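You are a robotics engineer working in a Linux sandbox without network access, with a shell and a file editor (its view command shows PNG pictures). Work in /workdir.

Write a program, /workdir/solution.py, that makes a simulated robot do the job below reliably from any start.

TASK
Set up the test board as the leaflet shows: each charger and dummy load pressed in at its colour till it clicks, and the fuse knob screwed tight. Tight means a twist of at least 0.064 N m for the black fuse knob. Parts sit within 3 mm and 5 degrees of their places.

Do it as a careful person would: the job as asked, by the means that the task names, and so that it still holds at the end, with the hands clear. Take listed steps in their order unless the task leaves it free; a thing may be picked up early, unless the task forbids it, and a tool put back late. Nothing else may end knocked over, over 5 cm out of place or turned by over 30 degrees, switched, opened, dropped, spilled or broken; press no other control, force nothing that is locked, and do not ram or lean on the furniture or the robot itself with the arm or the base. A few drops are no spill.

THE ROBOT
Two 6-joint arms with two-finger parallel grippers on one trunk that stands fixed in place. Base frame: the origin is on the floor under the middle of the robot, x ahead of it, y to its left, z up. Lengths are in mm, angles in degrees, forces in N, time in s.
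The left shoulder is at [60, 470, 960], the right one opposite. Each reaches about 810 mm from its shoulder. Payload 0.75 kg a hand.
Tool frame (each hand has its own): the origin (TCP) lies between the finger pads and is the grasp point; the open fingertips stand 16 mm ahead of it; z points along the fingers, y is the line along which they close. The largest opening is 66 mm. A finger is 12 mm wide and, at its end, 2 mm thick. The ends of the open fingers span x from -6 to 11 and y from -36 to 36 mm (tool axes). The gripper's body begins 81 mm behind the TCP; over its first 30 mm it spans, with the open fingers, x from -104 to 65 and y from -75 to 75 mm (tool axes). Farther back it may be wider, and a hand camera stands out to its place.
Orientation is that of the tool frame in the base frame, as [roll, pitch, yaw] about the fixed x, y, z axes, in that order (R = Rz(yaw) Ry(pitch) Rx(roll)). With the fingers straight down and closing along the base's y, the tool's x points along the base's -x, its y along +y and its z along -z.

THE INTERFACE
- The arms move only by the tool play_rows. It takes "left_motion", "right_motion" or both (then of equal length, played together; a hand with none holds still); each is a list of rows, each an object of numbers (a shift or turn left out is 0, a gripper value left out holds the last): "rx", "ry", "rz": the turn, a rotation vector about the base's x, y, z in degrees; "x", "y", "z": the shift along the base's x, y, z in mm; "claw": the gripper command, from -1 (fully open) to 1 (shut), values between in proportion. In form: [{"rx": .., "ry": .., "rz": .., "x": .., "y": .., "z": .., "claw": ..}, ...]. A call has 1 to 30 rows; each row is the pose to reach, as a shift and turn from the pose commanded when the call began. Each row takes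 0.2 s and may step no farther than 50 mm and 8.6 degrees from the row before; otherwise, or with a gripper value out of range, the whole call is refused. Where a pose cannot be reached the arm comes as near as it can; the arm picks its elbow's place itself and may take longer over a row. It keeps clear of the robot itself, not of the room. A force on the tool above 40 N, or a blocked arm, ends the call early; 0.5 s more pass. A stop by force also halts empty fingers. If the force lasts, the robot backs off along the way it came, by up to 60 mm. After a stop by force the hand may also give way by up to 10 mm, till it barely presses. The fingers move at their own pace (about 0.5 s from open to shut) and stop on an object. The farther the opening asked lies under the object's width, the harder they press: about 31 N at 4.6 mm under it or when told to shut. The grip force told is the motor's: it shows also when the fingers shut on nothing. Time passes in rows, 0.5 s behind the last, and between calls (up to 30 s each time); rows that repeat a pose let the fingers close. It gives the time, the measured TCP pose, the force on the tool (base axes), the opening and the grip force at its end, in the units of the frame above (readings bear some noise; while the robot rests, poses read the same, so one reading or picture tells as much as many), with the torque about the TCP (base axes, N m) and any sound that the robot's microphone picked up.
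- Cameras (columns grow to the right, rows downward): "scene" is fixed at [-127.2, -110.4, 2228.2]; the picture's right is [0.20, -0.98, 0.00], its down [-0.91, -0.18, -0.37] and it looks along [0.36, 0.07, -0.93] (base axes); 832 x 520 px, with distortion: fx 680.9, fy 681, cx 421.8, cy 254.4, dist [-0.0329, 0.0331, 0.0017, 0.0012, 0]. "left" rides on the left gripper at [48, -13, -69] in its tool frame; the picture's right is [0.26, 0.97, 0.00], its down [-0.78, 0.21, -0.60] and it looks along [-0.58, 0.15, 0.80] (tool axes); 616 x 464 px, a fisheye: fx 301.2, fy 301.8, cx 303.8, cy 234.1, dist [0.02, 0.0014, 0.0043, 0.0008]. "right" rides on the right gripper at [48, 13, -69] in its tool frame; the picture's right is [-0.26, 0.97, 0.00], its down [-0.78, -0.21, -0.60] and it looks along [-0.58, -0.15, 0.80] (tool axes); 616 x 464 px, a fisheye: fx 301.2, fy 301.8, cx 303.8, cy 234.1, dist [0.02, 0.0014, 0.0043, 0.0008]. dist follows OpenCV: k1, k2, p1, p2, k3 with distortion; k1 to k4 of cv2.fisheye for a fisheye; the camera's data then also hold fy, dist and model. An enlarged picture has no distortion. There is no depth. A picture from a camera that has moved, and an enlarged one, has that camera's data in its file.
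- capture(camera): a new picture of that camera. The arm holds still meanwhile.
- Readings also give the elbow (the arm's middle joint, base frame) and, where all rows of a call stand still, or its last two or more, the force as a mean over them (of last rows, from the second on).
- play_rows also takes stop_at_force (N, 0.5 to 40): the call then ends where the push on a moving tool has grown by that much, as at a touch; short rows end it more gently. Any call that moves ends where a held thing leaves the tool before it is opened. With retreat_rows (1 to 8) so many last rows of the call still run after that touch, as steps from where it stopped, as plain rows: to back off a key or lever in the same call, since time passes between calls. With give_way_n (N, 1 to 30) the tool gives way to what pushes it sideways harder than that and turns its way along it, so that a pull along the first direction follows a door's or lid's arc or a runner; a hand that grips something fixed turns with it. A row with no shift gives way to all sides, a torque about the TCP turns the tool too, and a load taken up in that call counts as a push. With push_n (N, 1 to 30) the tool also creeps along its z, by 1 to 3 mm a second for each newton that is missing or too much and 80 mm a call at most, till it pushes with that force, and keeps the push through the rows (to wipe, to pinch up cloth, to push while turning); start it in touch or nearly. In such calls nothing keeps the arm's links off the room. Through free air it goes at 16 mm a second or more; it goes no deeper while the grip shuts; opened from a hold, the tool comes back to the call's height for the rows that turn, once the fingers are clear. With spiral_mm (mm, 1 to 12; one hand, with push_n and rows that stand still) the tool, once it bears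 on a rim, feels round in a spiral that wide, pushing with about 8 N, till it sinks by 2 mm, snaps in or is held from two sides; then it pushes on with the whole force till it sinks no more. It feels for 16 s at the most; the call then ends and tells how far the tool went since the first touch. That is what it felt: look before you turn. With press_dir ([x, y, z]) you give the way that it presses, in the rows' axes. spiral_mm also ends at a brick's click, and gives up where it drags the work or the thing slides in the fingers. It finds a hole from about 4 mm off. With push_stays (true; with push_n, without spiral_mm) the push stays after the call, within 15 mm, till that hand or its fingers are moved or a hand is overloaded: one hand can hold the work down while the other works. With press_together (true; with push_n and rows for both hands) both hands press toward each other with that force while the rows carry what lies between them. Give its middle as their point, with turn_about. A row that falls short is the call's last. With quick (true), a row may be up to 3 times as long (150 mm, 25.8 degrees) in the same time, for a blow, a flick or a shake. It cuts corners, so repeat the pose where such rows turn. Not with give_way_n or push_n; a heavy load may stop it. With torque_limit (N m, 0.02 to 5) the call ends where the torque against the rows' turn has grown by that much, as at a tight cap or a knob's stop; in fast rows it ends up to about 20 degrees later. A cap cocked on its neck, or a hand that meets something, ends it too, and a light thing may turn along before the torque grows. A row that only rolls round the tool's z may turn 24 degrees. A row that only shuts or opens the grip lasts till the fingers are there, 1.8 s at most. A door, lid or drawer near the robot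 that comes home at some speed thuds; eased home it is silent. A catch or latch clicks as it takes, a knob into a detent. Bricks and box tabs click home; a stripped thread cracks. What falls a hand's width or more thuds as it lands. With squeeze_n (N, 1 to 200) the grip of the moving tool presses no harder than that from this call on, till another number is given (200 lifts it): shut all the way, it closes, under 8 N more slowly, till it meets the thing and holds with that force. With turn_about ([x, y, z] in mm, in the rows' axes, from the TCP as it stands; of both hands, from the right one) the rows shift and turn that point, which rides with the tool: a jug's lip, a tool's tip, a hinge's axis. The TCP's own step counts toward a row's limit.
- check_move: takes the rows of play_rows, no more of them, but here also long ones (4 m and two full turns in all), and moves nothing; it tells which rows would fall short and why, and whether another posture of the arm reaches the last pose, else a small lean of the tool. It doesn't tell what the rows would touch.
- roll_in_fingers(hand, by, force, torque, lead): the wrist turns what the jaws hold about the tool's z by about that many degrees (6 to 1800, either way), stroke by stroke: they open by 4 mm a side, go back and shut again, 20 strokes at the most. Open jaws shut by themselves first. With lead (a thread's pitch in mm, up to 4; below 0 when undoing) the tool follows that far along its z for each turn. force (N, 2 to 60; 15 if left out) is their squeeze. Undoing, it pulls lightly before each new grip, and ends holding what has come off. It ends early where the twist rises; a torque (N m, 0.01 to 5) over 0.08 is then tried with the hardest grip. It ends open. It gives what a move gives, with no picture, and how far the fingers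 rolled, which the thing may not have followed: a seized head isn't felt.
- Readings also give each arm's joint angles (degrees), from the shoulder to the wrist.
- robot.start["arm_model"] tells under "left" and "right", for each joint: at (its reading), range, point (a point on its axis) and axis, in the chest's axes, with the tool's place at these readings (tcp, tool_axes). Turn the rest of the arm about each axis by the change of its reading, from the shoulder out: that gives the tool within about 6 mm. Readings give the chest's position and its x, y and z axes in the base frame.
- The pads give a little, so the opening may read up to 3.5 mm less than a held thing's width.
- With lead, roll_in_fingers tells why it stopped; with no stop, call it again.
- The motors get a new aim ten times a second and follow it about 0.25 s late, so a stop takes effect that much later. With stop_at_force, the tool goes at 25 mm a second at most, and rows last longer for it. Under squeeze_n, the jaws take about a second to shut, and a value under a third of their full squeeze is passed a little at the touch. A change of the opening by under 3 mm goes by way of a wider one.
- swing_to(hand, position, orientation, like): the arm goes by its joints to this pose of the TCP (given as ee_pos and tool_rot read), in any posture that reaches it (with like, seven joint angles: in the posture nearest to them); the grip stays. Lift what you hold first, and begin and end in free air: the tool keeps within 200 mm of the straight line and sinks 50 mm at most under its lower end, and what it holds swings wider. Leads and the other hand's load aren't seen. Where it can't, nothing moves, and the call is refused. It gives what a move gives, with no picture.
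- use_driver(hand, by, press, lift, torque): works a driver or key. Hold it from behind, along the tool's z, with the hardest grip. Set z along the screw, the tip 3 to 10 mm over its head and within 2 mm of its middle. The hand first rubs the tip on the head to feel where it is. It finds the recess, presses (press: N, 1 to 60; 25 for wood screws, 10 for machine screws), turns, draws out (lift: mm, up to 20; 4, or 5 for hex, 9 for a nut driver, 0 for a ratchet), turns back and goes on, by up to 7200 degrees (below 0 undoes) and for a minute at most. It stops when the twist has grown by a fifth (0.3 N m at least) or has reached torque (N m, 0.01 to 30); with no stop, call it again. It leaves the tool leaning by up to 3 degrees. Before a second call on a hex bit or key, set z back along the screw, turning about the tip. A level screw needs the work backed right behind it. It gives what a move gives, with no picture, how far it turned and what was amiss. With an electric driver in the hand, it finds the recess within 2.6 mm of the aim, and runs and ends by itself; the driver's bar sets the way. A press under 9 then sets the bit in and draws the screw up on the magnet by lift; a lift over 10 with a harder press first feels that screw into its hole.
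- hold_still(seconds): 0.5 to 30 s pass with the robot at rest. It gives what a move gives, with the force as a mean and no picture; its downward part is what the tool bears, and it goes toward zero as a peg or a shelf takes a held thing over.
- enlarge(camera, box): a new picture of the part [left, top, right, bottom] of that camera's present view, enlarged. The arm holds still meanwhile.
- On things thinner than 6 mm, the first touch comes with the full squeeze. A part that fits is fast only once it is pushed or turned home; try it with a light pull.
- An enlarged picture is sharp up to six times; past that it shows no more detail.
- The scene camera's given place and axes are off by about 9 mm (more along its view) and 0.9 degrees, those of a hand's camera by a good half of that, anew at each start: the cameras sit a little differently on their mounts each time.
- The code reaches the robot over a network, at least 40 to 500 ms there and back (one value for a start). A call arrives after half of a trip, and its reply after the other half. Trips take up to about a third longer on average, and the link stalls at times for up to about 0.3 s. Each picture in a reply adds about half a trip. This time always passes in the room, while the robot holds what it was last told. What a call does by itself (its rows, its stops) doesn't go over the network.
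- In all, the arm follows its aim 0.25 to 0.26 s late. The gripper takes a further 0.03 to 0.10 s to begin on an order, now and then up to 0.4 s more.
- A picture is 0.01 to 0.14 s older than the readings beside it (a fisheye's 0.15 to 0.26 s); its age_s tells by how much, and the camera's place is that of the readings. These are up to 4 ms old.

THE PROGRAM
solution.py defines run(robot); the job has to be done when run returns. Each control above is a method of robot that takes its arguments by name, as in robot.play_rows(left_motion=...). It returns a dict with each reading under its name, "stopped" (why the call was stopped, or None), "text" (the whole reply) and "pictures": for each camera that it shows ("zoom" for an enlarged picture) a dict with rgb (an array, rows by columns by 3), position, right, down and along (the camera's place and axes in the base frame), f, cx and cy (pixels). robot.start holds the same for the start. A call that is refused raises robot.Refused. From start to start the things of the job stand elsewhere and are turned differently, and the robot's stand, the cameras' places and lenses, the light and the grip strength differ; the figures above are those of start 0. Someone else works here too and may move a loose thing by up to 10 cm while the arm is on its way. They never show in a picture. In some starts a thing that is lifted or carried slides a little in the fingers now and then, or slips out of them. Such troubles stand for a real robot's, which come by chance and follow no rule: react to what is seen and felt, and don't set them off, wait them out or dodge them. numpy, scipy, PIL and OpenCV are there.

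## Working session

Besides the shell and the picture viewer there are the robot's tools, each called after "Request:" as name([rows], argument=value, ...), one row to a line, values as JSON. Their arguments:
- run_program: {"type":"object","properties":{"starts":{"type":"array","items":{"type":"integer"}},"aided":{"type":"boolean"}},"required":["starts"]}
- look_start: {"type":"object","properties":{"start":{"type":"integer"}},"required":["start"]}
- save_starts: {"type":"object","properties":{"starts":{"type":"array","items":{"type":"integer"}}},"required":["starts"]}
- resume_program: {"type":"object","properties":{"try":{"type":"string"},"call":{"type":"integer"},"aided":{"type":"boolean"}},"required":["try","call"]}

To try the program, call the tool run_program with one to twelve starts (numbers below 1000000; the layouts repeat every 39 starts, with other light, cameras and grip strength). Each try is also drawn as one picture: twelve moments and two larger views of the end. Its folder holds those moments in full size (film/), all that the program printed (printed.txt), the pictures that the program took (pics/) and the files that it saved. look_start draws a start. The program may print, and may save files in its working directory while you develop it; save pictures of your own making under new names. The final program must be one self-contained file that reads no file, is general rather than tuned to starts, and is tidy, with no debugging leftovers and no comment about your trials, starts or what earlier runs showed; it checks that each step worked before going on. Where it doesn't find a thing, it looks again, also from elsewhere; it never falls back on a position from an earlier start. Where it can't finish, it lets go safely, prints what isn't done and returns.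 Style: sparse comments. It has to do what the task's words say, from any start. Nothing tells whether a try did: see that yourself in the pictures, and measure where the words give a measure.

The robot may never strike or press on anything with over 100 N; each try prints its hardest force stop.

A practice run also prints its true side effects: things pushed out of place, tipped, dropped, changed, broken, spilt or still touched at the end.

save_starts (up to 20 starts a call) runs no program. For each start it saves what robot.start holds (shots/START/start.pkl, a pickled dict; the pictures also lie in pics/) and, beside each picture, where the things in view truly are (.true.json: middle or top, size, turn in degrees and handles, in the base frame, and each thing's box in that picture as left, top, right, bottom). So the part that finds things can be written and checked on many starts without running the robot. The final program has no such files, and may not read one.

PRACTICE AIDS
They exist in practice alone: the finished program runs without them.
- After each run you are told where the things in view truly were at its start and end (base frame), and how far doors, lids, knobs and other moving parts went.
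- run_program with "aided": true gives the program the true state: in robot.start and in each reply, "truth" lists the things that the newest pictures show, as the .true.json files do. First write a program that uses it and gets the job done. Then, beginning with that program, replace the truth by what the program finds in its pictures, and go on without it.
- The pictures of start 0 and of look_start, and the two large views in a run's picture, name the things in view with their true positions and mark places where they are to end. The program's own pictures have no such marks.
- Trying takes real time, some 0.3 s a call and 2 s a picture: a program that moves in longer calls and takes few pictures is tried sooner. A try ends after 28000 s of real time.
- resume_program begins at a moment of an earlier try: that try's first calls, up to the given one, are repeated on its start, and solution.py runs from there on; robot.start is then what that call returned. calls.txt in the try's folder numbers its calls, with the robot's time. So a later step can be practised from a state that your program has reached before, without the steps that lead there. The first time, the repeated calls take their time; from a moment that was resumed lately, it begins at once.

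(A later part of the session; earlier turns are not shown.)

```bash
cd /workdir/dev; cat src/e_parts.py src/f_bench.py
```

```text
# ---------------------------------------------------------------- the parts

OUTLINE, CREASE, STEM, PORT, FIN = range(5)


def with_sense(edges, eye, middle):
    """Marks on which side of each edge the middle of its solid lies."""
    edges[:, 6] = np.sign((np.cross(eye - edges[:, :3], edges[:, 3:6]) * (middle - edges[:, :3])).sum(1))
    return edges


def box_edges(eye, low, high, radius, step):
    """The edges of a rounded box that show from the eye."""
    middle, half = (np.array(high) + low) / 2, (np.array(high) - low) / 2
    found = [np.zeros((0, 8))]
    for k, a, b in itertools.product(range(3), (-1, 1), (-1, 1)):
        along, u, v = np.eye(3)[[k, k - 2, k - 1]] * [[1], [a], [b]]
        centre = middle + (u + v) * (half - radius)
        sight = eye - centre
        showing = [sight @ face > radius for face in (u, v)]
        if any(showing):
            out = unit(u + v if all(showing) else u * (sight @ v) - v * (sight @ u))
            centre = centre + radius * out * np.sign(out @ (u + v))
            reach = along * (half[k] - radius - 0.5)
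            found.append(line(centre - reach, centre + reach, step, 0, CREASE if all(showing) else OUTLINE))
    return with_sense(np.vstack(found), eye, middle)


def rod_edges(eye, foot, radius, length, step):
    """The two sides of an upright rod, and those parts of its rims that show from the eye."""
    side = unit(np.cross(Z, eye - foot))
    lean = min(radius / max(norm((eye - foot)[:2]), 1e-3), 1)
    found = [line(p + Z * 0.5, p + Z * (length - 0.5), step) for p in
             foot + radius * (np.outer((-1, 1), side) * np.sqrt(1 - lean ** 2) + np.cross(side, Z) * lean) if lean < 0.9]
    for end, facing in ((foot, eye[2] < foot[2]), (foot + Z * length, eye[2] > foot[2] + length)):
        rim = circle(end, radius, int(6.3 * radius / step))
        near = ((eye - rim[:, :3]) * (rim[:, :3] - end)).sum(1) > 0
        rim[:, 7] = np.where(near & facing, CREASE, OUTLINE)
        found.append(rim[facing | near])
    return with_sense(np.vstack(found), eye, foot + Z * length / 2)


def behind_box(eye, points, low, high):
    rays = points - eye
    ends = (np.array([low, high])[:, None] - eye) / np.where(np.abs(rays) < 1e-9, 1e-9, rays)
    enter, leave = ends.min(0).max(1), ends.max(0).min(1)
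    return (enter < leave) & (enter < 1) & (leave > 0)


class Kind:
    """The shape of a part. Its frame lies in the middle of the face that seats, with z up and x along the wider side."""

    def __init__(self, name, half, height, stem_half, stem):
        self.name, self.half, self.height, self.stem = name, np.array(half, float), height, stem
        self.low, self.high = np.r_[-self.half, 0], np.r_[self.half, height]
        self.middle, self.tip = Z * height / 2, -Z * stem
        self.body = corners(self.low, self.high)
        if name == "knob":
            self.body = np.vstack([circle(Z * z, half[0], 16)[:, :3] for z in (0, height)])
        self.areas = {"charger": (450, 6000), "load": (130, 1500), "knob": (250, 1400)}[name]
        self.stem_box = corners((-stem_half[0], -stem_half[1], -stem), (*stem_half, 0))
        self.hull = np.vstack([self.body, self.stem_box])
        self.shell = np.vstack([shell(self.low, self.high, 9), shell(*self.stem_box[[0, -1]], 9)])

    def rests(self, level, holes, leaning):
        """The ways of resting on a level, each as (how likely it is, its poses)."""
        upright, lying = [0] if self.name == "knob" else range(0, 180, 15), range(0, 360, 15)
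        ways = [(0, rot(X * 90), lying), (-0.04, rot(X * 180), upright), (0.04 if self.name == "knob" else -0.04, np.eye(3), upright)]
        ways += [(-0.01, rot(Y * 90), lying)] * (self.name != "knob") + [(-0.1, rot(X * tilt), lying) for tilt in (58, 74, 115) if leaning]
        ways = [(odds - 0.05 * holes, -(self.hull @ R[2]).min(), R, yaws) for odds, R, yaws in ways] + [(0.06, 0, np.eye(3), upright)] * holes
        return [(odds, [pose(Z * (level + rise), spin(2, yaw) @ R) for yaw in yaws]) for odds, rise, R, yaws in ways]

    def fins(self, eye):
        """The rims of a load's cooling fins, which are brighter than the gaps between them."""
        rims = np.vstack([rectangle(Z * (z + 0.7 * up), self.half, 1.5, 3.0, -up, FIN) for z in range(15, 32, 4) for up in (-1, 1)][1:])
        sight = unit(eye - rims[:, :3])
        return rims[((sight * np.cross(rims[:, 3:6], Z)).sum(1) > 0.3) & (rims[:, 6] * sight[:, 2] > -0.35)]

    def edges(self, eye, stem=True):
        if self.name == "knob":
            body = rod_edges(eye, Z * 0.3, 12.9, self.height - 0.6, 1.5)
            extra = [rod_edges(eye, -8 * Z, 5, 8, 1.5), rod_edges(eye, self.tip, 2.5, self.stem - 8, 1.5)]
        elif self.name == "load":
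            body = np.vstack([box_edges(eye, self.low, (*self.half, 12), 1.2, 1.0), box_edges(eye, (*-self.half, 34), self.high, 1.0, 1.0)])
            body = body[(body[:, 7] == OUTLINE) & ~behind_box(eye, body[:, :3], self.low + (0.5, 0.5, 13), self.high - 0.5)]
            body = np.vstack([body, self.fins(eye)])
            extra = [box_edges(eye, *self.stem_box[[0, -1]], 0.3, 1.2)]
        else:
            body = box_edges(eye, self.low, self.high, 0.3, 2.0)
            extra = [rod_edges(eye, X * x + self.tip, 2, self.stem, 1.8) for x in (-9.5, 9.5)]
            if eye[2] > self.height + 10:
                body = np.vstack([body, rectangle(Z * self.height, (6.6, 3.6), 2.5, 1.0, 0, PORT)])
        if not stem:
            return body
        extra = np.vstack(extra)
        extra[:, 7] = STEM
        return np.vstack([body, extra[~behind_box(eye, extra[:, :3], self.low - 0.3, self.high)]])

    def plain_edges(self, eye, stem):
        """The edges as they show against any background."""
        edges = self.edges(eye, stem)
        edges[:, 6] *= edges[:, 7] == FIN
        return edges


CHARGER = Kind("charger", (18, 12), 44.0, (11.5, 2), 19.0)
LOAD = Kind("load", (11, 7), 38.0, (4.15, 1.25), 6.5)
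KNOB = Kind("knob", (13, 13), 18.0, (3.5, 3.5), 19.0)


def painted(view, kind, T, origin, size, k):
    """The coloured surface of a part, drawn k times as large as in the view."""
    canvas = np.zeros((size, size), np.uint8)
    layers = [(kind.body, 1)]
    if kind is LOAD:
        layers = [(corners((*-kind.half, a), (*kind.half, b)), ink) for a, b, ink in ((0, 12, 1), (14, 34, 0), (34, 38, 1))]
        layers = layers if apply(inv(T), view.eye)[2] > 20 else layers[::-1]
    for points, ink in layers:
        cv2.fillConvexPoly(canvas, np.round((view.outline(apply(T, points)) - origin) * k * 8).astype(np.int32), ink, shift=3)
    return canvas


def align(view, part, guesses, span, level=True):
    """Slides each guessed pose over the patch of the part's colour; returns (score, pose), best first."""
    kind, found = part.kind, []
    anchor = apply(guesses[0], kind.middle)
    k, half = 1.3 / view.scale(anchor), int(1.3 * norm(kind.high - kind.middle)) + 10
    corner = view.project(anchor) - (half + int(1.3 * span)) / k
    evidence = (2 * view.material(part.colour).astype(np.float32) - 1) * (view.hidden == 0)
    window = cv2.warpAffine(cv2.GaussianBlur(evidence, (0, 0), max(0.5 / k, 0.3)), np.c_[k * np.eye(2), -k * corner],
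                            (2 * (half + int(1.3 * span)),) * 2)
    for T in guesses:
        middle = apply(T, kind.middle)
        inner = painted(view, kind, T, view.project(middle) - half / k, 2 * half, k)
        ring = cv2.dilate(inner, np.ones((9, 9), np.uint8)) - inner
        template = inner / max(inner.sum(), 1) * 0.6 - ring / max(ring.sum(), 1) * 0.4
        _, score, _, best = cv2.minMaxLoc(cv2.matchTemplate(window, template.astype(np.float32), cv2.TM_CCORR))
        ray = view.ray(corner + (np.array(best) + half) / k)
        normal = Z if level else ray
        found.append((score, shifted(T, view.eye + ray * ((middle - view.eye) @ normal) / (ray @ normal) - middle)))
    return sorted(found, key=lambda item: -item[0])


def fit_part(view, part, T, stem=True, **options):
    """Fits a part's outline to the patch of its colour, then all its edges to the picture."""
    def outline(eye):
        edges = part.kind.edges(eye, False)
        return edges[edges[:, 7] == OUTLINE]

    def everything(eye):
        return part.kind.plain_edges(eye, stem)
    options.setdefault("prior", T)
    reaches = [r for r in (26, 17, 11, 7) if r < 2.5 * view.scale(T[:3, 3])]
    snug = fit_edges([view.stencil(part.colour)], outline, T, reaches + [5], **options).T
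    return max(fit_edges([view], everything, snug, reaches[-2:] + [5, 3, 2, 2], **options),
               fit_edges([view], everything, T, reaches + [5, 3, 2, 2], **options), key=Fit.merit)


def fit_held(view, part, tool, held):
    """The pose of a part between the fingers: as it was taken, unless it has plainly slid or swung about their closing line."""
    view = view.unhidden()
    T, pad, y = tool @ held, apply(tool, PAD), tool[:3, 1]
    options = dict(axes=tool[:3, :3], prior=T)
    still = fit_part(view, part, T, sigma=(1, 0.7, 1, 0.5, 0.8, 0.5), **options)
    if still.share > 0.82 and gap(still.T, T)[1] < 3:
        return still
    ranked = align(view, part, [shifted(turned(T, y * swing, pad), tool[:3, 2] * slide)
                                for swing in (0, -8, 8, -16, 16, -26, 26) for slide in (0, -4, 4)], 10, False)
    moved = max((fit_part(view, part, guess, sigma=(6, 1.5, 6, 2, 12, 2), **options)
                 for guess in [still.T] + [guess for _, guess in ranked[:4]]), key=Fit.support)
    return moved if moved.support() > still.support() + (0.06 + gap(moved.T, still.T)[1] / 130) * len(still.hits) else still


def recognise(view, part, pixel, levels):
    """The best (score, fit) for a part that shows around a pixel and rests on one of the levels."""
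    kind, ways = part.kind, []
    close = view.scale(view.on_level(pixel, TABLE)) > 1.6
    for level, holes in levels:
        for odds, guesses in kind.rests(level, holes, close):
            middles = [apply(T, kind.middle) for T in guesses]
            spot = view.on_level(pixel, middles[0][2])
            score, T = align(view, part, [shifted(T, spot - m) for T, m in zip(guesses, middles)], 16)[0]
            ways.append((score + odds, odds, T, abs(T[2, 3] - level) < 1))
    ways.sort(key=lambda way: -way[0])
    found = [(0, None)]
    for score, odds, T, sunk in ways[:5 if close else 1]:
        if score > max(ways[0][0] - 0.22, 0.3):
            sigma = (10, 10, 0.7, 1, 1, 15) if np.abs(T[2, :3]).max() > 0.99 else (10, 10, 4, 6, 6, 15)
            for twin in [T] + [turned(T, Z * 180, apply(T, kind.middle))] * int(abs(T[2, 2]) < 0.1):
                fit = fit_part(view, part, twin, not sunk, sigma=sigma)
                fit.sunk = sunk
                found.append((fit.share + align(view, part, [fit.T], 2)[0][0] + odds, fit))
    return max(found, key=lambda item: item[0])


class Part:
    """A thing to be mounted; T is where it was last seen, and seat where it belongs on the board."""

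    def __init__(self, kind, colour):
        self.kind, self.colour, self.name = kind, colour, colour + " " + kind.name
        self.seat = pose(FUSE if kind is KNOB else SOCKETS[colour] + Z * CHARGER.height * (kind is LOAD))
        self.T, self.leads, self.failures = None, [], 0
        self.sure = self.sunk = self.held = self.done = False

# ---------------------------------------------------------------- the bench

GRID_LOW, GRID_HIGH, CELL = np.array([0.0, -800]), np.array([1000.0, 900]), 2.0
GRID = np.stack(np.meshgrid(*(np.arange(a, b, CELL) for a, b in zip(GRID_LOW, GRID_HIGH)), [TABLE], indexing="ij"), -1)[:, :, 0]
BLOCK_HALF, BLOCK_TOP = np.array([75.0, 100]), TABLE + 26
BLOCK_BOX = corners((*-BLOCK_HALF, -26), (*BLOCK_HALF, 0))
ROLL_TOP = TABLE + 48
ROLL_BOX = np.vstack([circle(Z * z, 60.5, 24)[:, :3] for z in (0, -48)])


def paint_block(x, y):
    inner = (np.abs(x) < BLOCK_HALF[0]) & (np.abs(y) < BLOCK_HALF[1])
    ring = (np.abs(x) < BLOCK_HALF[0] + 24) & (np.abs(y) < BLOCK_HALF[1] + 24) & ~inner
    return {"block": inner / inner.sum() - ring / ring.sum(), "bench": (ring / ring.sum() - inner / inner.sum()) / 2}


def paint_roll(x, y):
    ring = np.abs(np.hypot(x, y) - 52) < 8
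    rest = (np.hypot(x, y) < 76) & ~ring
    return {"yellow": ring / ring.sum() - rest / rest.sum() / 2}


def cells(points):
    index = np.clip(np.round((points[..., :2] - GRID_LOW) / CELL).astype(int), 0, np.array(GRID.shape[:2]) - 1)
    return index[..., 0], index[..., 1]


def footprint(points):
    out = np.zeros(GRID.shape[:2], np.uint8)
    outline = cv2.convexHull(((points[:, :2] - GRID_LOW) / CELL)[:, ::-1].astype(np.float32))
    return cv2.fillConvexPoly(out, np.round(outline * 8).astype(np.int32), 1, shift=3) > 0


class Relief:
    """Heights over the bench, grown sideways by several margins."""

    def __init__(self, heights, margins=(2, 4, 6, 10), above=2.5):
        self.margins = np.array(margins)
        self.layers = np.dstack([cv2.dilate(heights, disc(m / CELL)) for m in margins]) + np.float32(above)

    def room(self, tools, points):
        """The widest margin that the points keep at each tool pose, or 0."""
        if not tools.size:
            return np.zeros(tools.shape[:-2])
        rows = np.moveaxis(tools[..., :3, :], -2, 0).reshape(3, -1, 4).astype(np.float32)
        x, y, z = rows @ np.vstack([points.T, np.ones(len(points))]).astype(np.float32)
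        under = cv2.remap(self.layers, (y - float(GRID_LOW[1])) / CELL, (x - float(GRID_LOW[0])) / CELL, cv2.INTER_NEAREST,
                          borderMode=cv2.BORDER_REPLICATE).reshape(z.shape + (-1,))
        return np.max([(z > under[..., k]).all(1) * m for k, m in enumerate(self.margins)], 0).reshape(tools.shape[:-2])


class Bench:
    """Where the things are, and which parts of the bench have been seen bare."""

    def __init__(self):
        self.board, self.blocks, self.roll = None, [], None
        self.parts = [Part(kind, colour) for kind in (CHARGER, LOAD) for colour in COLOURS] + [Part(KNOB, "black")]
        self.seen, self.bare = np.zeros((2,) + GRID.shape[:2], bool)
        self.clutter, self.ground, self.misses = 105, None, {}
        self.grasps = {kind: Grasps(kind) for kind in SPOTS}

    def mounted(self):
        return [part for part in self.parts if part.done]

    def set_board(self, T):
        for part in self.mounted():
            part.T = T @ inv(self.board) @ part.T
        self.board = T

    def solids(self, without=()):
        """The convex pieces of all known things."""
        found = [apply(T, BLOCK_BOX) for T in self.blocks]
        found += [apply(T, box) for T, box, name in ((self.board, BOARD_BOX, "board"), (self.roll, ROLL_BOX, "roll"))
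                  if T is not None and name not in without]
        return found + [apply(part.T, piece) for part in self.parts if part.T is not None and not part.held and part not in without
                        for piece in (part.kind.body, part.kind.stem_box)]

    def find_blocks(self, views):
        edges, fits = rectangle((0, 0, 0), BLOCK_HALF, 4, 5), []
        for view in views:
            for place, score in TopView(view, BLOCK_TOP, (150, -600), (900, 700), 5.0).matches(paint_block, 160, np.arange(0, 180, 5.0), 3):
                if score > 0.6:
                    T = flat_pose(place[0], place[1], BLOCK_TOP, place[2])
                    fits.append(fit_edges([view], lambda eye: edges, T, (12, 8, 5, 3, 2), (15, 15, 0.5, 0.3, 0.3, 6)))
        found = []
        for T in [fit.T for fit in sorted(fits, key=Fit.merit, reverse=True) if fit.merit() > 0.4 * len(edges)] + self.blocks:
            if all(gap(T, other)[0] > 150 for other in found):
                found.append(T)
        self.blocks = found[:2]

    def find_roll(self, views):
        found = [TopView(view, ROLL_TOP, (150, -600), (900, 800), 3.0).matches(paint_roll, 78, np.zeros(1), 1)[0] for view in views]
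        place, score = max(found, key=lambda item: item[1])
        if score > 0.45:
            self.roll = flat_pose(place[0], place[1], ROLL_TOP, 0)

    def levels(self, view, pixel):
        """The levels on which something that shows at a pixel may rest, and whether they have holes."""
        found, covered = [], False
        for T, half in [(T, BLOCK_HALF) for T in self.blocks] + [(self.board, BOARD_HALF)]:
            outside = (np.abs(apply(inv(T), view.on_level(pixel, T[2, 3] + 20))[:2]) - half).max()
            found += [(T[2, 3], True)] * int(outside < 8)
            covered |= outside < -25
        return found + [(TABLE, False)] * int(not covered)

    def patches(self, view, part):
        """The middles of the patches of colour that could be this part."""
        mask = (view.material(part.colour) & (view.hidden == 0)).astype(np.uint8)
        mask = cv2.morphologyEx(mask, cv2.MORPH_OPEN, disc(max(1, 1.3 * view.scale(view.on_level(view.centre, TABLE)))))
        ground = view.material("bench").copy()
        for solid in self.solids():
            ground |= view.mask(solid) > 0
        count, labels, stats, middles = cv2.connectedComponentsWithStats(mask)
        for k in range(1, count):
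            scale = view.scale(view.on_level(middles[k], TABLE + 25))
            if part.kind.areas[0] < stats[k, cv2.CC_STAT_AREA] / scale ** 2 < part.kind.areas[1] and view.ray(middles[k])[2] < -0.4:
                distance = cv2.distanceTransform((labels != k).astype(np.uint8), cv2.DIST_L2, 3) / scale
                ring = (distance > 5) & (distance < 14)
                if ground[ring].sum() > 0.45 * (ground | (view.hidden == 0))[ring].sum():
                    yield middles[k]

    def uncluttered(self, view):
        """The same view without the colours of the board, the tape roll and the parts already mounted."""
        view = copy.copy(view)
        view.material("bench")
        board = view.mask(apply(self.board, BOARD_BOX * 1.02)) > 0
        print_ = sum(view.mask(apply(self.board, corners(s - (27, 46, 0), s + (27, -26, 0)))) for s in SOCKETS.values()) > 0
        view.masks = {name: mask & ~(board if name in ("white", "black") else print_) for name, mask in view.masks.items()}
        if self.roll is not None:
            for name in ("yellow", "white", "black"):
                view.masks[name] &= view.mask(apply(self.roll, ROLL_BOX * 1.04)) == 0
        for part in self.parts:
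            if part.done:
                view.masks[part.colour] &= view.mask(apply(part.T, part.kind.body * 1.15)) == 0
        return view

    def leads(self, views, parts):
        """What could be the parts in the views, as (score, part, fit), the likeliest first."""
        found = []
        for view in map(self.uncluttered, views):
            for part in parts:
                for pixel in self.patches(view, part):
                    score, fit = recognise(view, part, pixel, self.levels(view, pixel))
                    if score > 0.7:
                        shown = view.free(view.project(apply(fit.T, part.kind.shell))).mean()
                        found.append((score - 1 + shown, part, fit))
        return sorted(found, key=lambda lead: -lead[0])

    def observe(self, views):
        """Takes in wide views. Parts that stand plainly in a block are known from them; the rest get leads."""
        self.find_blocks(views)
        self.find_roll(views)
        parts, placed = [part for part in self.parts if not part.done and not part.held], []
        for score, part, fit in self.leads(views, parts):
            middle = apply(fit.T, part.kind.middle)
            if any(other.colour == part.colour and norm(middle - spot) < 32 for other, spot in placed):
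                continue
            first = all(other is not part for other, _ in placed)
            placed.append((part, middle))
            if first and part.sure and score > 1.45 and 10 < norm(middle - apply(part.T, part.kind.middle)) < 160:
                part.sure = False
            if first and not part.sure:
                part.T, part.sunk, part.leads = fit.T, fit.sunk, []
                part.sure = fit.sunk and score > 1.45 and fit.T[2, 3] < BLOCK_TOP + 3
            part.leads += [fit.T] * (not part.sure and len(part.leads) < 4)
        for view in views:
            self.note_bare(view)

    def confirm(self, view, part):
        """Finds a part in a close view, in whatever way it rests."""
        leads = self.leads([view], [part])
        part.sure = bool(leads) and leads[0][0] > 1.35
        if part.sure:
            part.T, part.sunk, part.leads = leads[0][2].T, leads[0][2].sunk, []

    def refine(self, view, part):
        """Corrects a part's pose in a close view; if it isn't there, it may be elsewhere in the picture."""
        view = self.uncluttered(view)
        sigma = (6, 6, 1, 1.2, 1.2, 8) if np.abs(part.T[2, :3]).max() > 0.99 else (6, 6, 3, 5, 5, 8)
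        fit = max((fit_part(view, part, T, not part.sunk, sigma=sigma) for T in (part.T, align(view, part, [part.T], 14)[0][1])), key=Fit.merit)
        if fit.share + align(view, part, [fit.T], 2)[0][0] > 1.45:
            part.T = fit.T
        else:
            self.confirm(view, part)

    def shows(self, view, part):
        """Whether a mounted part can be made out in its seat."""
        view = copy.copy(view)
        for other in self.mounted():
            if other is not part and (other.colour != part.colour or other.kind is LOAD) and \
                    norm(apply(other.T, other.kind.middle) - view.eye) < norm(apply(part.T, part.kind.middle) - view.eye):
                view.hide(apply(other.T, other.kind.body))
        fit = fit_edges([view], lambda eye: part.kind.plain_edges(eye, False), part.T, (5, 3, 2, 2), (1.2, 1.2, 0.6, 1, 1, 1))
        trace('shows', part.name, fit.share, fit.count, (fit.T - part.T)[:3, 3])
        return fit.share > 0.58 and fit.count > 25

    def note_bare(self, view):
        known = np.zeros_like(view.hidden)
        for solid in self.solids():
            known |= view.mask(solid)
        known = cv2.dilate(known, disc(2 + 4 * view.scale(view.on_level(view.centre, TABLE))))
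        pixels = view.project(GRID)
        seen = view.free(pixels) & ((GRID - view.eye) @ view.T[:3, 2] > 10)
        self.seen, self.ground = self.seen | seen, None
        self.bare |= seen & (sample((view.material("bench") | known).astype(np.uint8), pixels) > 0)

    def surroundings(self):
        """What isn't known counts as tall, and as rising farther back, where it joins the things behind and beside the bench."""
        unknown = cv2.morphologyEx((~self.bare).astype(np.uint8), cv2.MORPH_OPEN, disc(3)) > 0
        labels = ndimage.label(unknown)[0]
        x, y = GRID[..., 0], GRID[..., 1]
        tall = (labels == labels[-1, 0]) & unknown & ((x > 600) | (y > 560) | (self.seen & (x > 330)))
        slope = np.clip(2 * CELL * cv2.distanceTransform(tall.astype(np.uint8), cv2.DIST_L2, 3), self.clutter, 320)
        rise = np.select([tall & (y > 600), tall, x < 185, unknown & (x > 290)], [2000, slope, 95, 55], unknown * 6.0)
        return (TABLE + rise).astype(np.float32)

    def heights(self, without=()):
        if self.ground is None:
            self.ground = self.surroundings()
        heights = self.ground.copy()
        for solid in self.solids(without):
            covered = footprint(solid)
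            np.maximum(heights, solid[:, 2].max(), out=heights, where=covered, casting="unsafe")
        return heights
```

```bash
cd /workdir/dev; cat src/g_plan.py src/h_tow.py src/i_survey.py
```

```text
# ---------------------------------------------------------------- grasps

GAPS = (14.0, 8.0)              # how much wider than the part the fingers open
LEANS = (0, 12, 24, 34, 41, 48, 55, 70, 90, 110, 125, 135, 143)     # of the hand against the part's axis
SPOTS = {CHARGER: [(28, 3), (34, 5), (21, 4), (38, 6), (13, 4), (7, 5)],        # where the pads touch: how high, and how far aside
         LOAD: [(23, 1), (26, 4), (29, 2)], KNOB: [(10, 0), (12.5, 3), (6, 2)]}
STEEPEST = 56                   # the most that the hand leans at the board


def rate(arm, tools, spans, relief):
    """How good it is to bring the hand down to tool poses around things of these spans, and how far to open it."""
    tilt = np.degrees(np.arccos(np.clip(-tools[..., 2, 2], -1, 1)))
    able = (tilt < 64) & (np.abs(tools[..., 2, 1]) < 0.22)
    slack, opening, merit = np.zeros(able.shape), np.zeros(able.shape), np.full(able.shape, -np.inf)
    slack[able] = np.minimum(arm.slack(tools[able]), arm.slack(pose(Z * 45) @ tools[able]) + 2)
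    for span, (rank, extra) in itertools.product(np.unique(spans), enumerate(GAPS)):
        index = np.nonzero((slack > 1) & (spans == span) & (merit < 2 - rank) & (span + extra < OPEN + 3))
        room = relief.room(tools[index], hand_points(span + extra))
        value = np.where(room > 0, np.interp(room, (2, 4, 6, 10), (0, 1.6, 2.3, 2.8)) - 0.9 * rank, -np.inf)
        opening[index] = np.where(value > merit[index], min(span + extra, OPEN), opening[index])
        merit[index] = np.maximum(value, merit[index])
    return merit + np.interp(slack, (1, 6, 16), (0, 1.5, 2.5)) - (tilt / 42) ** 2, opening


class Grasps:
    """The ways to hold a kind of part. Those that don't fit the board serve to move the part to a better place."""

    def __init__(self, kind, random=None):
        """With a random generator, the grasps that don't fit the board are varied a little."""
        self.kind, self.random, found = kind, random, []
        for axis, lean, flip in itertools.product([X, Y][:1 if kind is KNOB else 2], LEANS, (1, -1)):
            for rank, (height, aside) in enumerate(SPOTS[kind]):
                point = Z * height + np.cross(axis, Z) * aside * (lean > 20)
                nearest = lean > 30 and rank in ((0, 1) if lean < 120 else (0, len(SPOTS[kind]) - 1))
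                for skew in (0, -12, 12, -22, 22, -32, 32) if nearest else (0,):
                    fits = lean < STEEPEST and height > kind.height * 0.45 and not skew
                    found.append(self.entry(axis * flip, rot(axis * lean) @ -Z, point, skew, fits, lean, 0.35 * rank + abs(skew) / 9))
        if kind is CHARGER:
            for lean, flip, aside, skew in itertools.product((0, -20, 20, -35, 35, -42, 42, -48, 48), (1, -1), (0, -8, 8), (0, -15, 15)):
                point = np.array([aside, 9 + abs(lean) / 18, kind.height / 2])
                found.append(self.entry(Z * flip, rot(Z * lean) @ -Y, point, skew, False, 90, 2 + abs(aside) / 12 + abs(skew) / 9))
        self.held, self.taking, self.width, self.span, self.fits, self.lean, self.quality = map(np.array, zip(*found))
        self.holding = np.linalg.inv(self.held)
        self.turns = np.array([pose(R=spin(2, yaw)) for yaw in range(0, 360, 15 if kind is KNOB else 180)])

    def entry(self, y, z, point, skew, fits, lean, flaw):
        """A skewed hand turns the lying part as the fingers close."""
        if self.random is not None and not fits:
            z, skew = rot(y * self.random.uniform(-6, 6)) @ z, skew + self.random.uniform(-6, 6)
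            point = point + np.cross(y, self.random.uniform(-2, 2, 3))
        R = np.array([np.cross(y, z), y, z]).T
        tool = pose(point - R @ PAD, R)
        taking = turned(tool, skew * (Y if y[2] else np.cross(y, Z)), point)
        width, span = (2 * np.abs(apply(inv(T), self.kind.body)[:, 1]).max() for T in (tool, taking))
        hides_stem = fits and tool[2, 0] > 0.05
        return inv(tool), taking, round(width), round(span), fits, lean, 0.6 - 3 * hides_stem - flaw

    def merits(self, arm, T, relief, wanted, taking=False, near=None):
        """For each wanted grasp of a part at T: the merit, tool pose and opening of the best way to apply it."""
        chosen = np.nonzero(wanted)[0]
        tools = T @ self.turns @ (self.taking if taking else self.holding)[chosen, None]
        merit, opening = rate(arm, tools, (self.span if taking else self.width)[chosen, None], relief)
        if near is not None:
            merit -= 1.5 * norm(norm(tools[..., :3, :3] - near[:3, :3]))
        out = np.full(len(wanted), -np.inf), np.zeros((len(wanted), 4, 4)), np.zeros(len(wanted))
        for whole, values in zip(out, (merit, tools, opening)):
            whole[chosen] = values[np.arange(len(chosen)), merit.argmax(1)]
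        return out


@dataclass
class Plan:
    """How to take a part; onward rates each grasp for what follows, which may be a stopover on the bench."""
    merit: float
    arm: Arm = None
    grasp: int = 0
    tool: np.ndarray = None
    opening: float = 0.0
    onward: np.ndarray = None
    stopover: np.ndarray = None


def levelled(part):
    """The pose of a part that rests flat, freed of its small errors in tilt and height, and the latter error."""
    T, k = part.T, np.abs(part.T[2, :3]).argmax()
    if abs(T[2, k]) > 0.997:
        T = turned(T, turn_onto(T[:3, k] * np.sign(T[2, k]), Z), apply(T, part.kind.middle))
    low = apply(T, part.kind.hull)[:, 2].min() - TABLE
    error = Z * low * (abs(low) < 4 and not part.sunk)
    return shifted(T, -error), error


class Planner:
    """Chooses grasps for one part among the things as they stand."""

    def __init__(self, bench, arms, part, near=None):
        self.bench, self.arms, self.part, self.grasps = bench, arms, part, bench.grasps[part.kind]
        self.relief = Relief(bench.heights([part]), above=1.5)
        T, self.error = levelled(part)
        self.picks = {arm: self.grasps.merits(arm, T, self.relief, self.grasps.lean >= 0, True, near) for arm in arms}

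    def seats(self, arm):
        return self.grasps.merits(arm, self.bench.board @ self.part.seat, self.relief, self.grasps.fits)[0]

    def best(self, arm, onward, stopover=None):
        merit, tools, openings = self.picks[arm]
        total = merit + onward + self.grasps.quality - self.bench.misses.get((self.part, arm), 0)
        k = total.argmax()
        return Plan(total[k], arm, k, shifted(tools[k], self.error), openings[k], onward, stopover)

    def direct(self):
        return max((self.best(arm, self.seats(arm)) for arm in self.arms), key=lambda plan: plan.merit)

    def stopovers(self, random, count, upright=False):
        """Poses in which the part would rest well clear of everything else."""
        kind = self.part.kind
        free = ndimage.distance_transform_edt(self.relief.layers[..., 0] < TABLE + 4) * CELL
        free[(GRID[..., 0] < 280) | (GRID[..., 0] > 640) | (np.abs(GRID[..., 1]) > 480)] = 0
        spots = GRID[free >= min(60, free.max() - 8)]
        for spot in spots[random.integers(len(spots), size=count)]:
            axis = Z if upright else Y if kind is not KNOB and random.random() < 0.3 else X
            R = spin(2, random.uniform(0, 360)) @ rot(90 * axis)
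            yield pose(spot - R @ kind.middle + Z * (R[2] @ kind.middle - (kind.hull @ R[2]).min()), R)

    def indirect(self, random, count=160):
        """The best way to lay the part down so that it can then be taken to the board."""
        grasps, plans = self.grasps, [Plan(-np.inf)]
        seats = {arm: self.seats(arm) for arm in self.arms}
        for T in self.stopovers(random, count // 3 if self.part.kind is KNOB else count):
            later = max((grasps.merits(arm, T, self.relief, seats[arm] > -np.inf)[0] + seats[arm] + grasps.quality).max()
                        for arm in self.arms)
            for arm in self.arms if later > -np.inf else []:
                laying = grasps.merits(arm, T, self.relief, self.picks[arm][0] > -np.inf)[0]
                plans.append(self.best(arm, laying + 1.5 * later, T))
        return max(plans, key=lambda plan: plan.merit)

    def target(self, arm, poses):
        """The best of the poses for the part as the arm now holds it, with the opening to let go of it; or None."""
        poses = (np.array(poses)[:, None] @ self.grasps.turns).reshape(-1, 4, 4)
        tools = poses @ inv(arm.held)
        merit, opening = rate(arm, tools, np.array(arm.span), self.relief)
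        k = np.argmax(merit - 0.5 * norm(norm(tools[:, :3, :3] - arm.tool[:3, :3])))
        return (poses[k], opening[k]) if merit[k] > -np.inf else None


def screwing_tools(turns):
    """Upright tool poses over the knob, in the board's frame; at no turn the hand's taller side faces the loads."""
    return np.array([pose(FUSE + Z * 21, spin(2, turn) @ rot(X * 180)) for turn in turns])

# ---------------------------------------------------------------- moving the board

BOARD_RIM = rectangle((0, 0, 0), BOARD_HALF, 0, 16)[:, :3]
HANDLES = {"red": 5, "green": 4, "white": 2}        # the chargers that can tow the board, and how well
FEET = 172.0                    # from the board's middle to the feet at either end
MOST_TWIST = 8.0                # N m that towing may ask of an arm's waist


def towed(boards, handle, points):
    """The board's poses when a point of it is drawn a short way; the feet at the other end trail behind."""
    feet = -X * FEET * np.sign(handle[0])
    yaw = heading(points - (boards @ np.r_[feet, 1])[..., :3]) - heading(handle - feet)
    return board_pose(np.concatenate([(points - spin(2, yaw) @ handle)[..., :2], yaw[..., None]], -1))


def towing_force(boards, handle, way):
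    """Roughly what it takes to draw that point along the directions way."""
    axis = boards[..., :3, 0]
    along = (way * axis).sum(-1, keepdims=True)
    return 4200 / (FEET + abs(handle[0])) * (way - along * axis) + 11 * (along + np.tanh(3 * along)) * axis


@dataclass
class Tow:
    """A way to move the board; hold is the tool's pose in the board's frame, and route the way of the charger."""
    cost: float
    part: Part = None
    arm: Arm = None
    hold: np.ndarray = None
    route: np.ndarray = None


class Placing:
    """Judges places of the board by how well the arms could do the remaining work there."""

    def __init__(self, bench, arms, parts):
        self.bench, self.arms, self.parts = bench, arms, parts
        self.needs = [self.ways(part) for part in parts]
        self.screwing = screwing_tools((-40, -20, 0, 20, 40))
        heights = bench.heights(["board"] + bench.mounted())
        self.relief, self.free = Relief(heights, (10,), 8), ndimage.distance_transform_edt(heights < TABLE + 3) * CELL

    def holds(self, part, usable, neighbours):
        """The tool poses, in the board's frame, that hold a seated part and keep clear of its neighbours."""
        grasps, board = self.bench.grasps[part.kind], self.bench.board
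        heights = np.zeros(GRID.shape[:2], np.float32)
        for other in sorted(neighbours, key=lambda other: other.seat[2, 3]):
            body = apply(board @ other.seat, other.kind.body)
            heights[footprint(body)] = body[:, 2].max()
        k = np.unique(np.c_[grasps.width, grasps.lean, grasps.held[:, 1, :2].round()][usable], axis=0, return_index=True)[1]
        tools = part.seat @ grasps.turns[::3 if part.kind is KNOB else 1, None] @ grasps.holding[usable][k]
        clear = np.zeros(tools.shape[:2], bool)
        for j, width in enumerate(grasps.width[usable][k]):
            clear[:, j] = Relief(heights, (2,)).room(board @ tools[:, j], hand_points(width + GAPS[1])) > 0
        return tools[clear]

    def ways(self, part):
        """How the part could be brought to its seat, as (arm, tool poses, added cost)."""
        grasps, found = self.bench.grasps[part.kind], []
        cleared = copy.copy(self.bench)
        cleared.parts = [other for other in self.bench.parts if other.done or not other.sunk]
        picks = Planner(cleared, self.arms, part).picks
        neighbours = [other for other in self.bench.parts[:5 if part.kind is CHARGER else 10] if other is not part]
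        laid = (grasps.lean > 35) & (grasps.lean < 50) & (grasps.width == 2 * part.kind.half[0])
        for arm in self.arms:
            for usable, cost in ((picks[arm][0] > 0.5, 0), (laid, 4 if part.kind is CHARGER else 9)):
                found.append((arm, self.holds(part, usable & grasps.fits, neighbours), cost))
        return sorted((way for way in found if len(way[1])), key=lambda way: way[2])

    def costs(self, boards):
        def cost(slack):
            return 0.25 * np.clip(11 - slack, 0, None) + (slack < 4) * (20 + 0.5 * (4 - slack))
        total = np.min([cost(np.sort(arm.slack(boards[:, None] @ self.screwing))[:, 2]) for arm in self.arms], 0) * 2
        for part, ways in zip(self.parts, self.needs):
            best = np.full(len(boards), 500.0)
            for arm, tools, extra in ways:
                open_ = best > extra
                best[open_] = np.minimum(best[open_], extra + cost(arm.slack(boards[open_, None] @ tools).max(1)))
            beside = (np.linalg.inv(boards) @ np.r_[apply(part.T, part.kind.middle), 1])[:, :2]
            total += best + np.interp(norm(np.clip(np.abs(beside) - BOARD_HALF, 0, None)), (40, 150), (1 if part.sunk else 3, 0))
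        return total

    def routes(self, handle, random, count=500, steps=30, step=15.0):
        """Ways with one bend for a point of the board: directions, board poses, and how far the board has room."""
        first, bend, corner = random.uniform((-180, -110, 0), (180, 110, 16), (count, 3)).T[..., None]
        ways = spin(2, first + bend * (np.arange(steps) > corner))[..., 0]
        boards = [np.tile(self.bench.board, (count, 1, 1))]
        for k in range(1, steps):
            boards.append(towed(boards[-1], handle, (boards[-1] @ np.r_[handle, 1])[:, :3] + step * ways[:, k]))
        boards = np.stack(boards, 1)
        room = self.free[cells(BOARD_RIM @ np.swapaxes(boards[..., :3, :3], -1, -2) + boards[..., None, :3, 3])]
        return ways, boards, np.minimum.accumulate(np.all(room >= np.minimum(room[0, 0] - 2, 18), -1), 1)

    def best_tow(self, part, random, cost):
        """The best way to tow the board by a mounted charger, if it brings the cost below the given one."""
        handle, grasps = SOCKETS[part.colour], self.bench.grasps[CHARGER]
        holds = self.holds(part, grasps.fits & (grasps.width == 2 * CHARGER.half[0]), [p for p in self.bench.mounted() if p is not part])
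        ways, boards, roomy = self.routes(handle, random)
        points = (boards @ np.r_[handle, 1])[..., :3]
        slack = np.zeros((len(self.arms),) + roomy.shape + (len(holds),))
        for own, arm in zip(slack, self.arms):
            twist = np.abs(np.cross(points - shoulder(arm.side), towing_force(boards, handle, ways))[..., 2]) / 1000
            able = np.minimum.accumulate(roomy & (twist < MOST_TWIST), 1)
            own[able] = np.minimum(arm.slack(boards[able][:, None] @ holds), arm.slack(pose(Z * 50) @ self.bench.board @ holds) + 4)
        slack = np.minimum.accumulate(slack, 2)
        route, end = np.nonzero(slack.max((0, 3), initial=0)[:, 2:].T > 4)[::-1]
        if not len(route):
            return Tow(cost)
        places = np.c_[points[route, end + 2, :2] / 20, heading(boards[route, end + 2, :3, 0]) / 4].round()
        distinct = np.unique(places, axis=0, return_index=True)[1]
        route, end = route[distinct], end[distinct] + 2
        costs = self.costs(boards[route, end]) + 5 + 0.15 * end
        for k in [k for k in np.argsort(costs)[:40] if costs[k] < cost]:
            own = slack[:, route[k], end[k]]
            merit = np.where(own > 4, np.minimum(own, 12) - 10 * holds[:, 2, 2], 0)
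            for side, hold in zip(*np.unravel_index(np.argsort(-merit, None)[:min(4, np.sum(own > 4))], own.shape)):
                if self.relief.room(boards[route[k], :end[k] + 1] @ holds[hold], hand_points(44)).min() > 0:
                    return Tow(costs[k], part, self.arms[side], holds[hold], points[route[k], :end[k] + 1])
        return Tow(cost)

    def search(self, random):
        """The best tow, or None if the board lies well enough."""
        best = Tow(self.costs(self.bench.board[None])[0])
        trace('cost now', best.cost)
        for part in self.bench.mounted():
            if part.kind is CHARGER and part.colour in HANDLES and best.cost > 7:
                best = min(best, self.best_tow(part, random, best.cost), key=lambda tow: tow.cost)
        return best if best.part else None

# ---------------------------------------------------------------- moving about and looking

OVERVIEWS = [(460, 130), (520, 410), (460, -30), (520, -310)]
SEARCHES = [(340, -380), (620, -100), (620, 200), (340, 380), (330, 0)]
WORKPLACE = (np.abs(GRID[..., 0] - 480) < 250) & (np.abs(GRID[..., 1] - 60) < 530)


def patch(centre, half, n=7):
    """A square grid of points around a centre."""
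    steps = np.linspace(-half, half, n)
    return np.array([(x, y, 0) for x in steps for y in steps]) + centre


class Surveyor:
    """Moves the arms about and keeps track of what is on the bench."""

    def __init__(self, robot):
        self.arms = [Arm(robot, side) for side in SIDES]
        self.bench = Bench()
        self.random = np.random.default_rng(1)

    def ways_up(self, arm, q):
        """Ways from joint positions into freer air, each as (straight part, further positions)."""
        T = arm.tool_at(q)
        hub = np.r_[q[0], 0, 100, 0, 75, q[5]]
        ways = [([q], []), ([q], [hub])]
        for rise in (40, 90, 150):
            path = np.vstack([q, arm.straight(shifted(T, Z * rise), 22, T)])
            if path[:, 2].min() > 16 and path[:, 4].min() > 7 and np.abs(np.diff(path, axis=0)).max() < 25:
                ways += [(list(path) + [path[-1]], more) for more in ([], [hub])]
        return ways

    def travel(self, arm, goal, width=None):
        """Takes an arm to joint positions on a way that keeps clear of everything; the other arm makes room."""
        for other in self.arms:
            if other is not arm and norm(other.q - PARKED) > 8 and np.any(goal != PARKED):
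                self.park(other)
        relief = Relief(self.bench.heights([arm.part]), (4, 10, 20), 10)
        points, options = arm.outline(max(arm.width, width or 0)), []
        for (up, out), (down, back) in itertools.product(self.ways_up(arm, arm.q), self.ways_up(arm, goal)):
            stops = [up[-1]] + out + back + [down[-1]]
            middle = [q for a, b in zip(stops, stops[1:]) for q in np.linspace(a, b, int(np.abs((b - a) * PACE).max()) + 2)[1:]]
            options.append((up[1:] + middle + down[-2::-1], middle))
        best = np.inf, None
        for path, middle in sorted(options, key=lambda option: len(option[0])):
            if len(path) - 2.5 * relief.margins[-1] < best[0]:
                room = relief.room(arm.tool_at(np.array(middle)), points).min()
                best = min(best, (len(path) - 2.5 * room if room else np.inf, path), key=lambda option: option[0])
        if best[1] is None:
            raise Trouble("there is no clear way for the " + arm.side + " arm")
        arm.go(best[1], width=width)

    def park(self, arm):
        self.travel(arm, PARKED)

    def viewpoints(self, arm, points, distance, lowest):
        """Clear and reachable tool poses that face the points, with the share of them that each shows."""
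        n, draw, target = 2500, self.random.uniform, points.mean(0)
        T = np.tile(np.eye(4), (n, 1, 1))
        T[:, :3, :3] = tool_axes(heading(target - shoulder(arm.side)) + draw(-80, 80, n), draw(-20, 40, n), draw(-130, 130, n))
        aim = unit(Z + draw(0.3, 1.6, (n, 1)) * arm.camera[:3, 2])
        T[:, :3, 3] = target - np.einsum("nij,nj->ni", T[:, :3, :3], arm.camera[:3, 3] + aim * draw(*distance, (n, 1)))
        T = T[(arm.slack(T) > 6) & (T[:, 2, 3] > lowest) & (T[:, 1, 3] < 500)]
        T = T[Relief(self.bench.heights([arm.part]), (30,), 30).room(T, arm.outline(OPEN)) > 0]
        if not len(T):
            raise Trouble("there is no place to look from")
        return T, arm.sight(T, points, OPEN if arm.part is None else arm.width)

    def overlook(self, arm, points, distance, lowest=880):
        """A picture of the points from as straight above as can be."""
        T, shown = self.viewpoints(arm, points, distance, lowest)
        steep = unit((T @ arm.camera)[:, :3, 3] - points.mean(0))[:, 2]
        best = np.argmax(shown + 1.5 * steep - np.abs(arm.joints(T) - arm.q).max(1) / 900)
        self.travel(arm, arm.joints(T[best]), OPEN if arm.part is None else None)
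        return arm.look(points)

    def nearest(self, point):
        holding = [arm for arm in self.arms if arm.part is not None]
        return min(holding or self.arms, key=lambda arm: norm(point - shoulder(arm.side)))

    def overview(self, centre, half=240):
        centre = np.r_[centre[:2], TABLE]
        return self.overlook(self.nearest(centre), patch(centre, half), (half * 1.1 + 165, half * 1.1 + 295), 820 + half)

    def sight_board(self, arm, count):
        """Looks at the board from postures that differ as much as can be."""
        points = apply(self.bench.board, BOARD_BOX * (1.15, 1.6, 1))
        T, shown = self.viewpoints(arm, apply(self.bench.board, BOARD_EDGES[::12, :3]), (230, 350), 940)
        Q = arm.joints(T[shown >= np.quantile(shown, 0.6)])
        chosen, found = [np.argmax(norm(Q - Q.mean(0)))], []
        while len(chosen) < count + 3:
            chosen.append(np.argmax(np.min([norm((Q - Q[k]) * (2, 1.5, 1, 1.5, 1.5, 0.7)) for k in chosen], 0)))
        for k in sorted(chosen[:count], key=lambda k: Q[k, 5]) + chosen[count:]:
            if len(found) < count:
                self.travel(arm, Q[k], OPEN)
                view = arm.look(points)
                fit = search_board(view, place_of(self.bench.board), sigma=(30, 30, 15, 5, 5, 5))
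                if fit.share > 0.7 and fit.count > 200:
                    view.white = arm.white = white_of(view, fit.T)
                    found.append((view, inv(view.T) @ fit.T))
        if len(found) < 3:
            raise Trouble("the board could not be seen well")
        return found

    def prepare(self):
        """Finds the board, learns from it how the arms and their cameras truly stand, and finds everything else."""
        bench, sightings = self.bench, []
        for arm in self.arms:
            arm.anchor()
        views = [self.overview(centre) for centre in OVERVIEWS]
        fit = max((search_board(view, sigma=(40, 40, 15, 4, 4, 10)) for view in views), key=Fit.merit)
        if fit.share < 0.6:
            raise Trouble("the board was not found")
        bench.board = board_pose(place_of(fit.T))
        for arm in self.arms[::-1]:
            sightings += self.sight_board(arm, 5)
        bench.board = board_pose(calibrate(self.arms, sightings, place_of(bench.board)))
        for view in views + [view for view, _ in sightings]:
            view.arm.place(view)
            view.white, view.masks = view.arm.white, None
        bench.observe(views)
        for view, _ in sightings:
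            bench.note_bare(view)
        for _ in range(4):
            unseen = cv2.blur((WORKPLACE & ~bench.seen).astype(np.float32), (60, 60))
            if unseen.max() > 0.2:
                bench.observe([self.overview(GRID[np.unravel_index(unseen.argmax(), unseen.shape)], 150)])

    def find_board(self):
        """Looks at the board anew, first around the place where it should be; returns the view."""
        bench = self.bench
        for attempt in range(4):
            points = apply(bench.board, BOARD_BOX * ((1.3, 3, 1) if attempt else (1.15, 1.9, 1)))
            view = self.overlook(self.nearest(bench.board[:3, 3] + Y * 60 * (-1) ** attempt * attempt), points, (300, 420), 950)
            fit = search_board(view, place_of(bench.board) if attempt < 2 else None, sigma=(40, 40, 1, 0.4, 0.4, 12))
            seen = copy.copy(view)
            for part in bench.mounted():
                view.hide(apply(fit.T @ part.seat, part.kind.body))
            fit = fit_board(view, fit.T, sigma=(10, 10, 1, 0.4, 0.4, 3))
            if fit.share > 0.7 and fit.count > 130:
                bench.set_board(board_pose(place_of(fit.T)))
                bench.note_bare(view)
                return seen
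        raise Trouble("the board was not found")

    def inspect(self, part):
        """Takes a close look at how a part rests where it seems to be."""
        middle = apply(part.T, part.kind.middle)
        view = self.overlook(self.nearest(middle), patch(middle, 55), (200, 330), 890)
        self.bench.confirm(view, part)
        self.bench.note_bare(view)

    def find(self, part):
        """Makes sure of a part's pose: follows its leads, and looks for more near its last place and all over the bench."""
        places = [] if part.T is None else [(part.T[:3, 3], 170), (part.T[:3, 3], 240)]
        places += [(np.array(centre) + self.random.normal(0, 30, 2), 220) for centre in OVERVIEWS + SEARCHES]
        while not part.sure:
            if part.leads:
                part.T = part.leads.pop(0)
                self.inspect(part)
            elif places:
                centre, half = places.pop(0)
                self.bench.observe([self.overview(np.clip(centre[:2], (330, -450), (640, 480)), half)])
            else:
                part.T = None
                raise Trouble("the " + part.name + " was not found")
```

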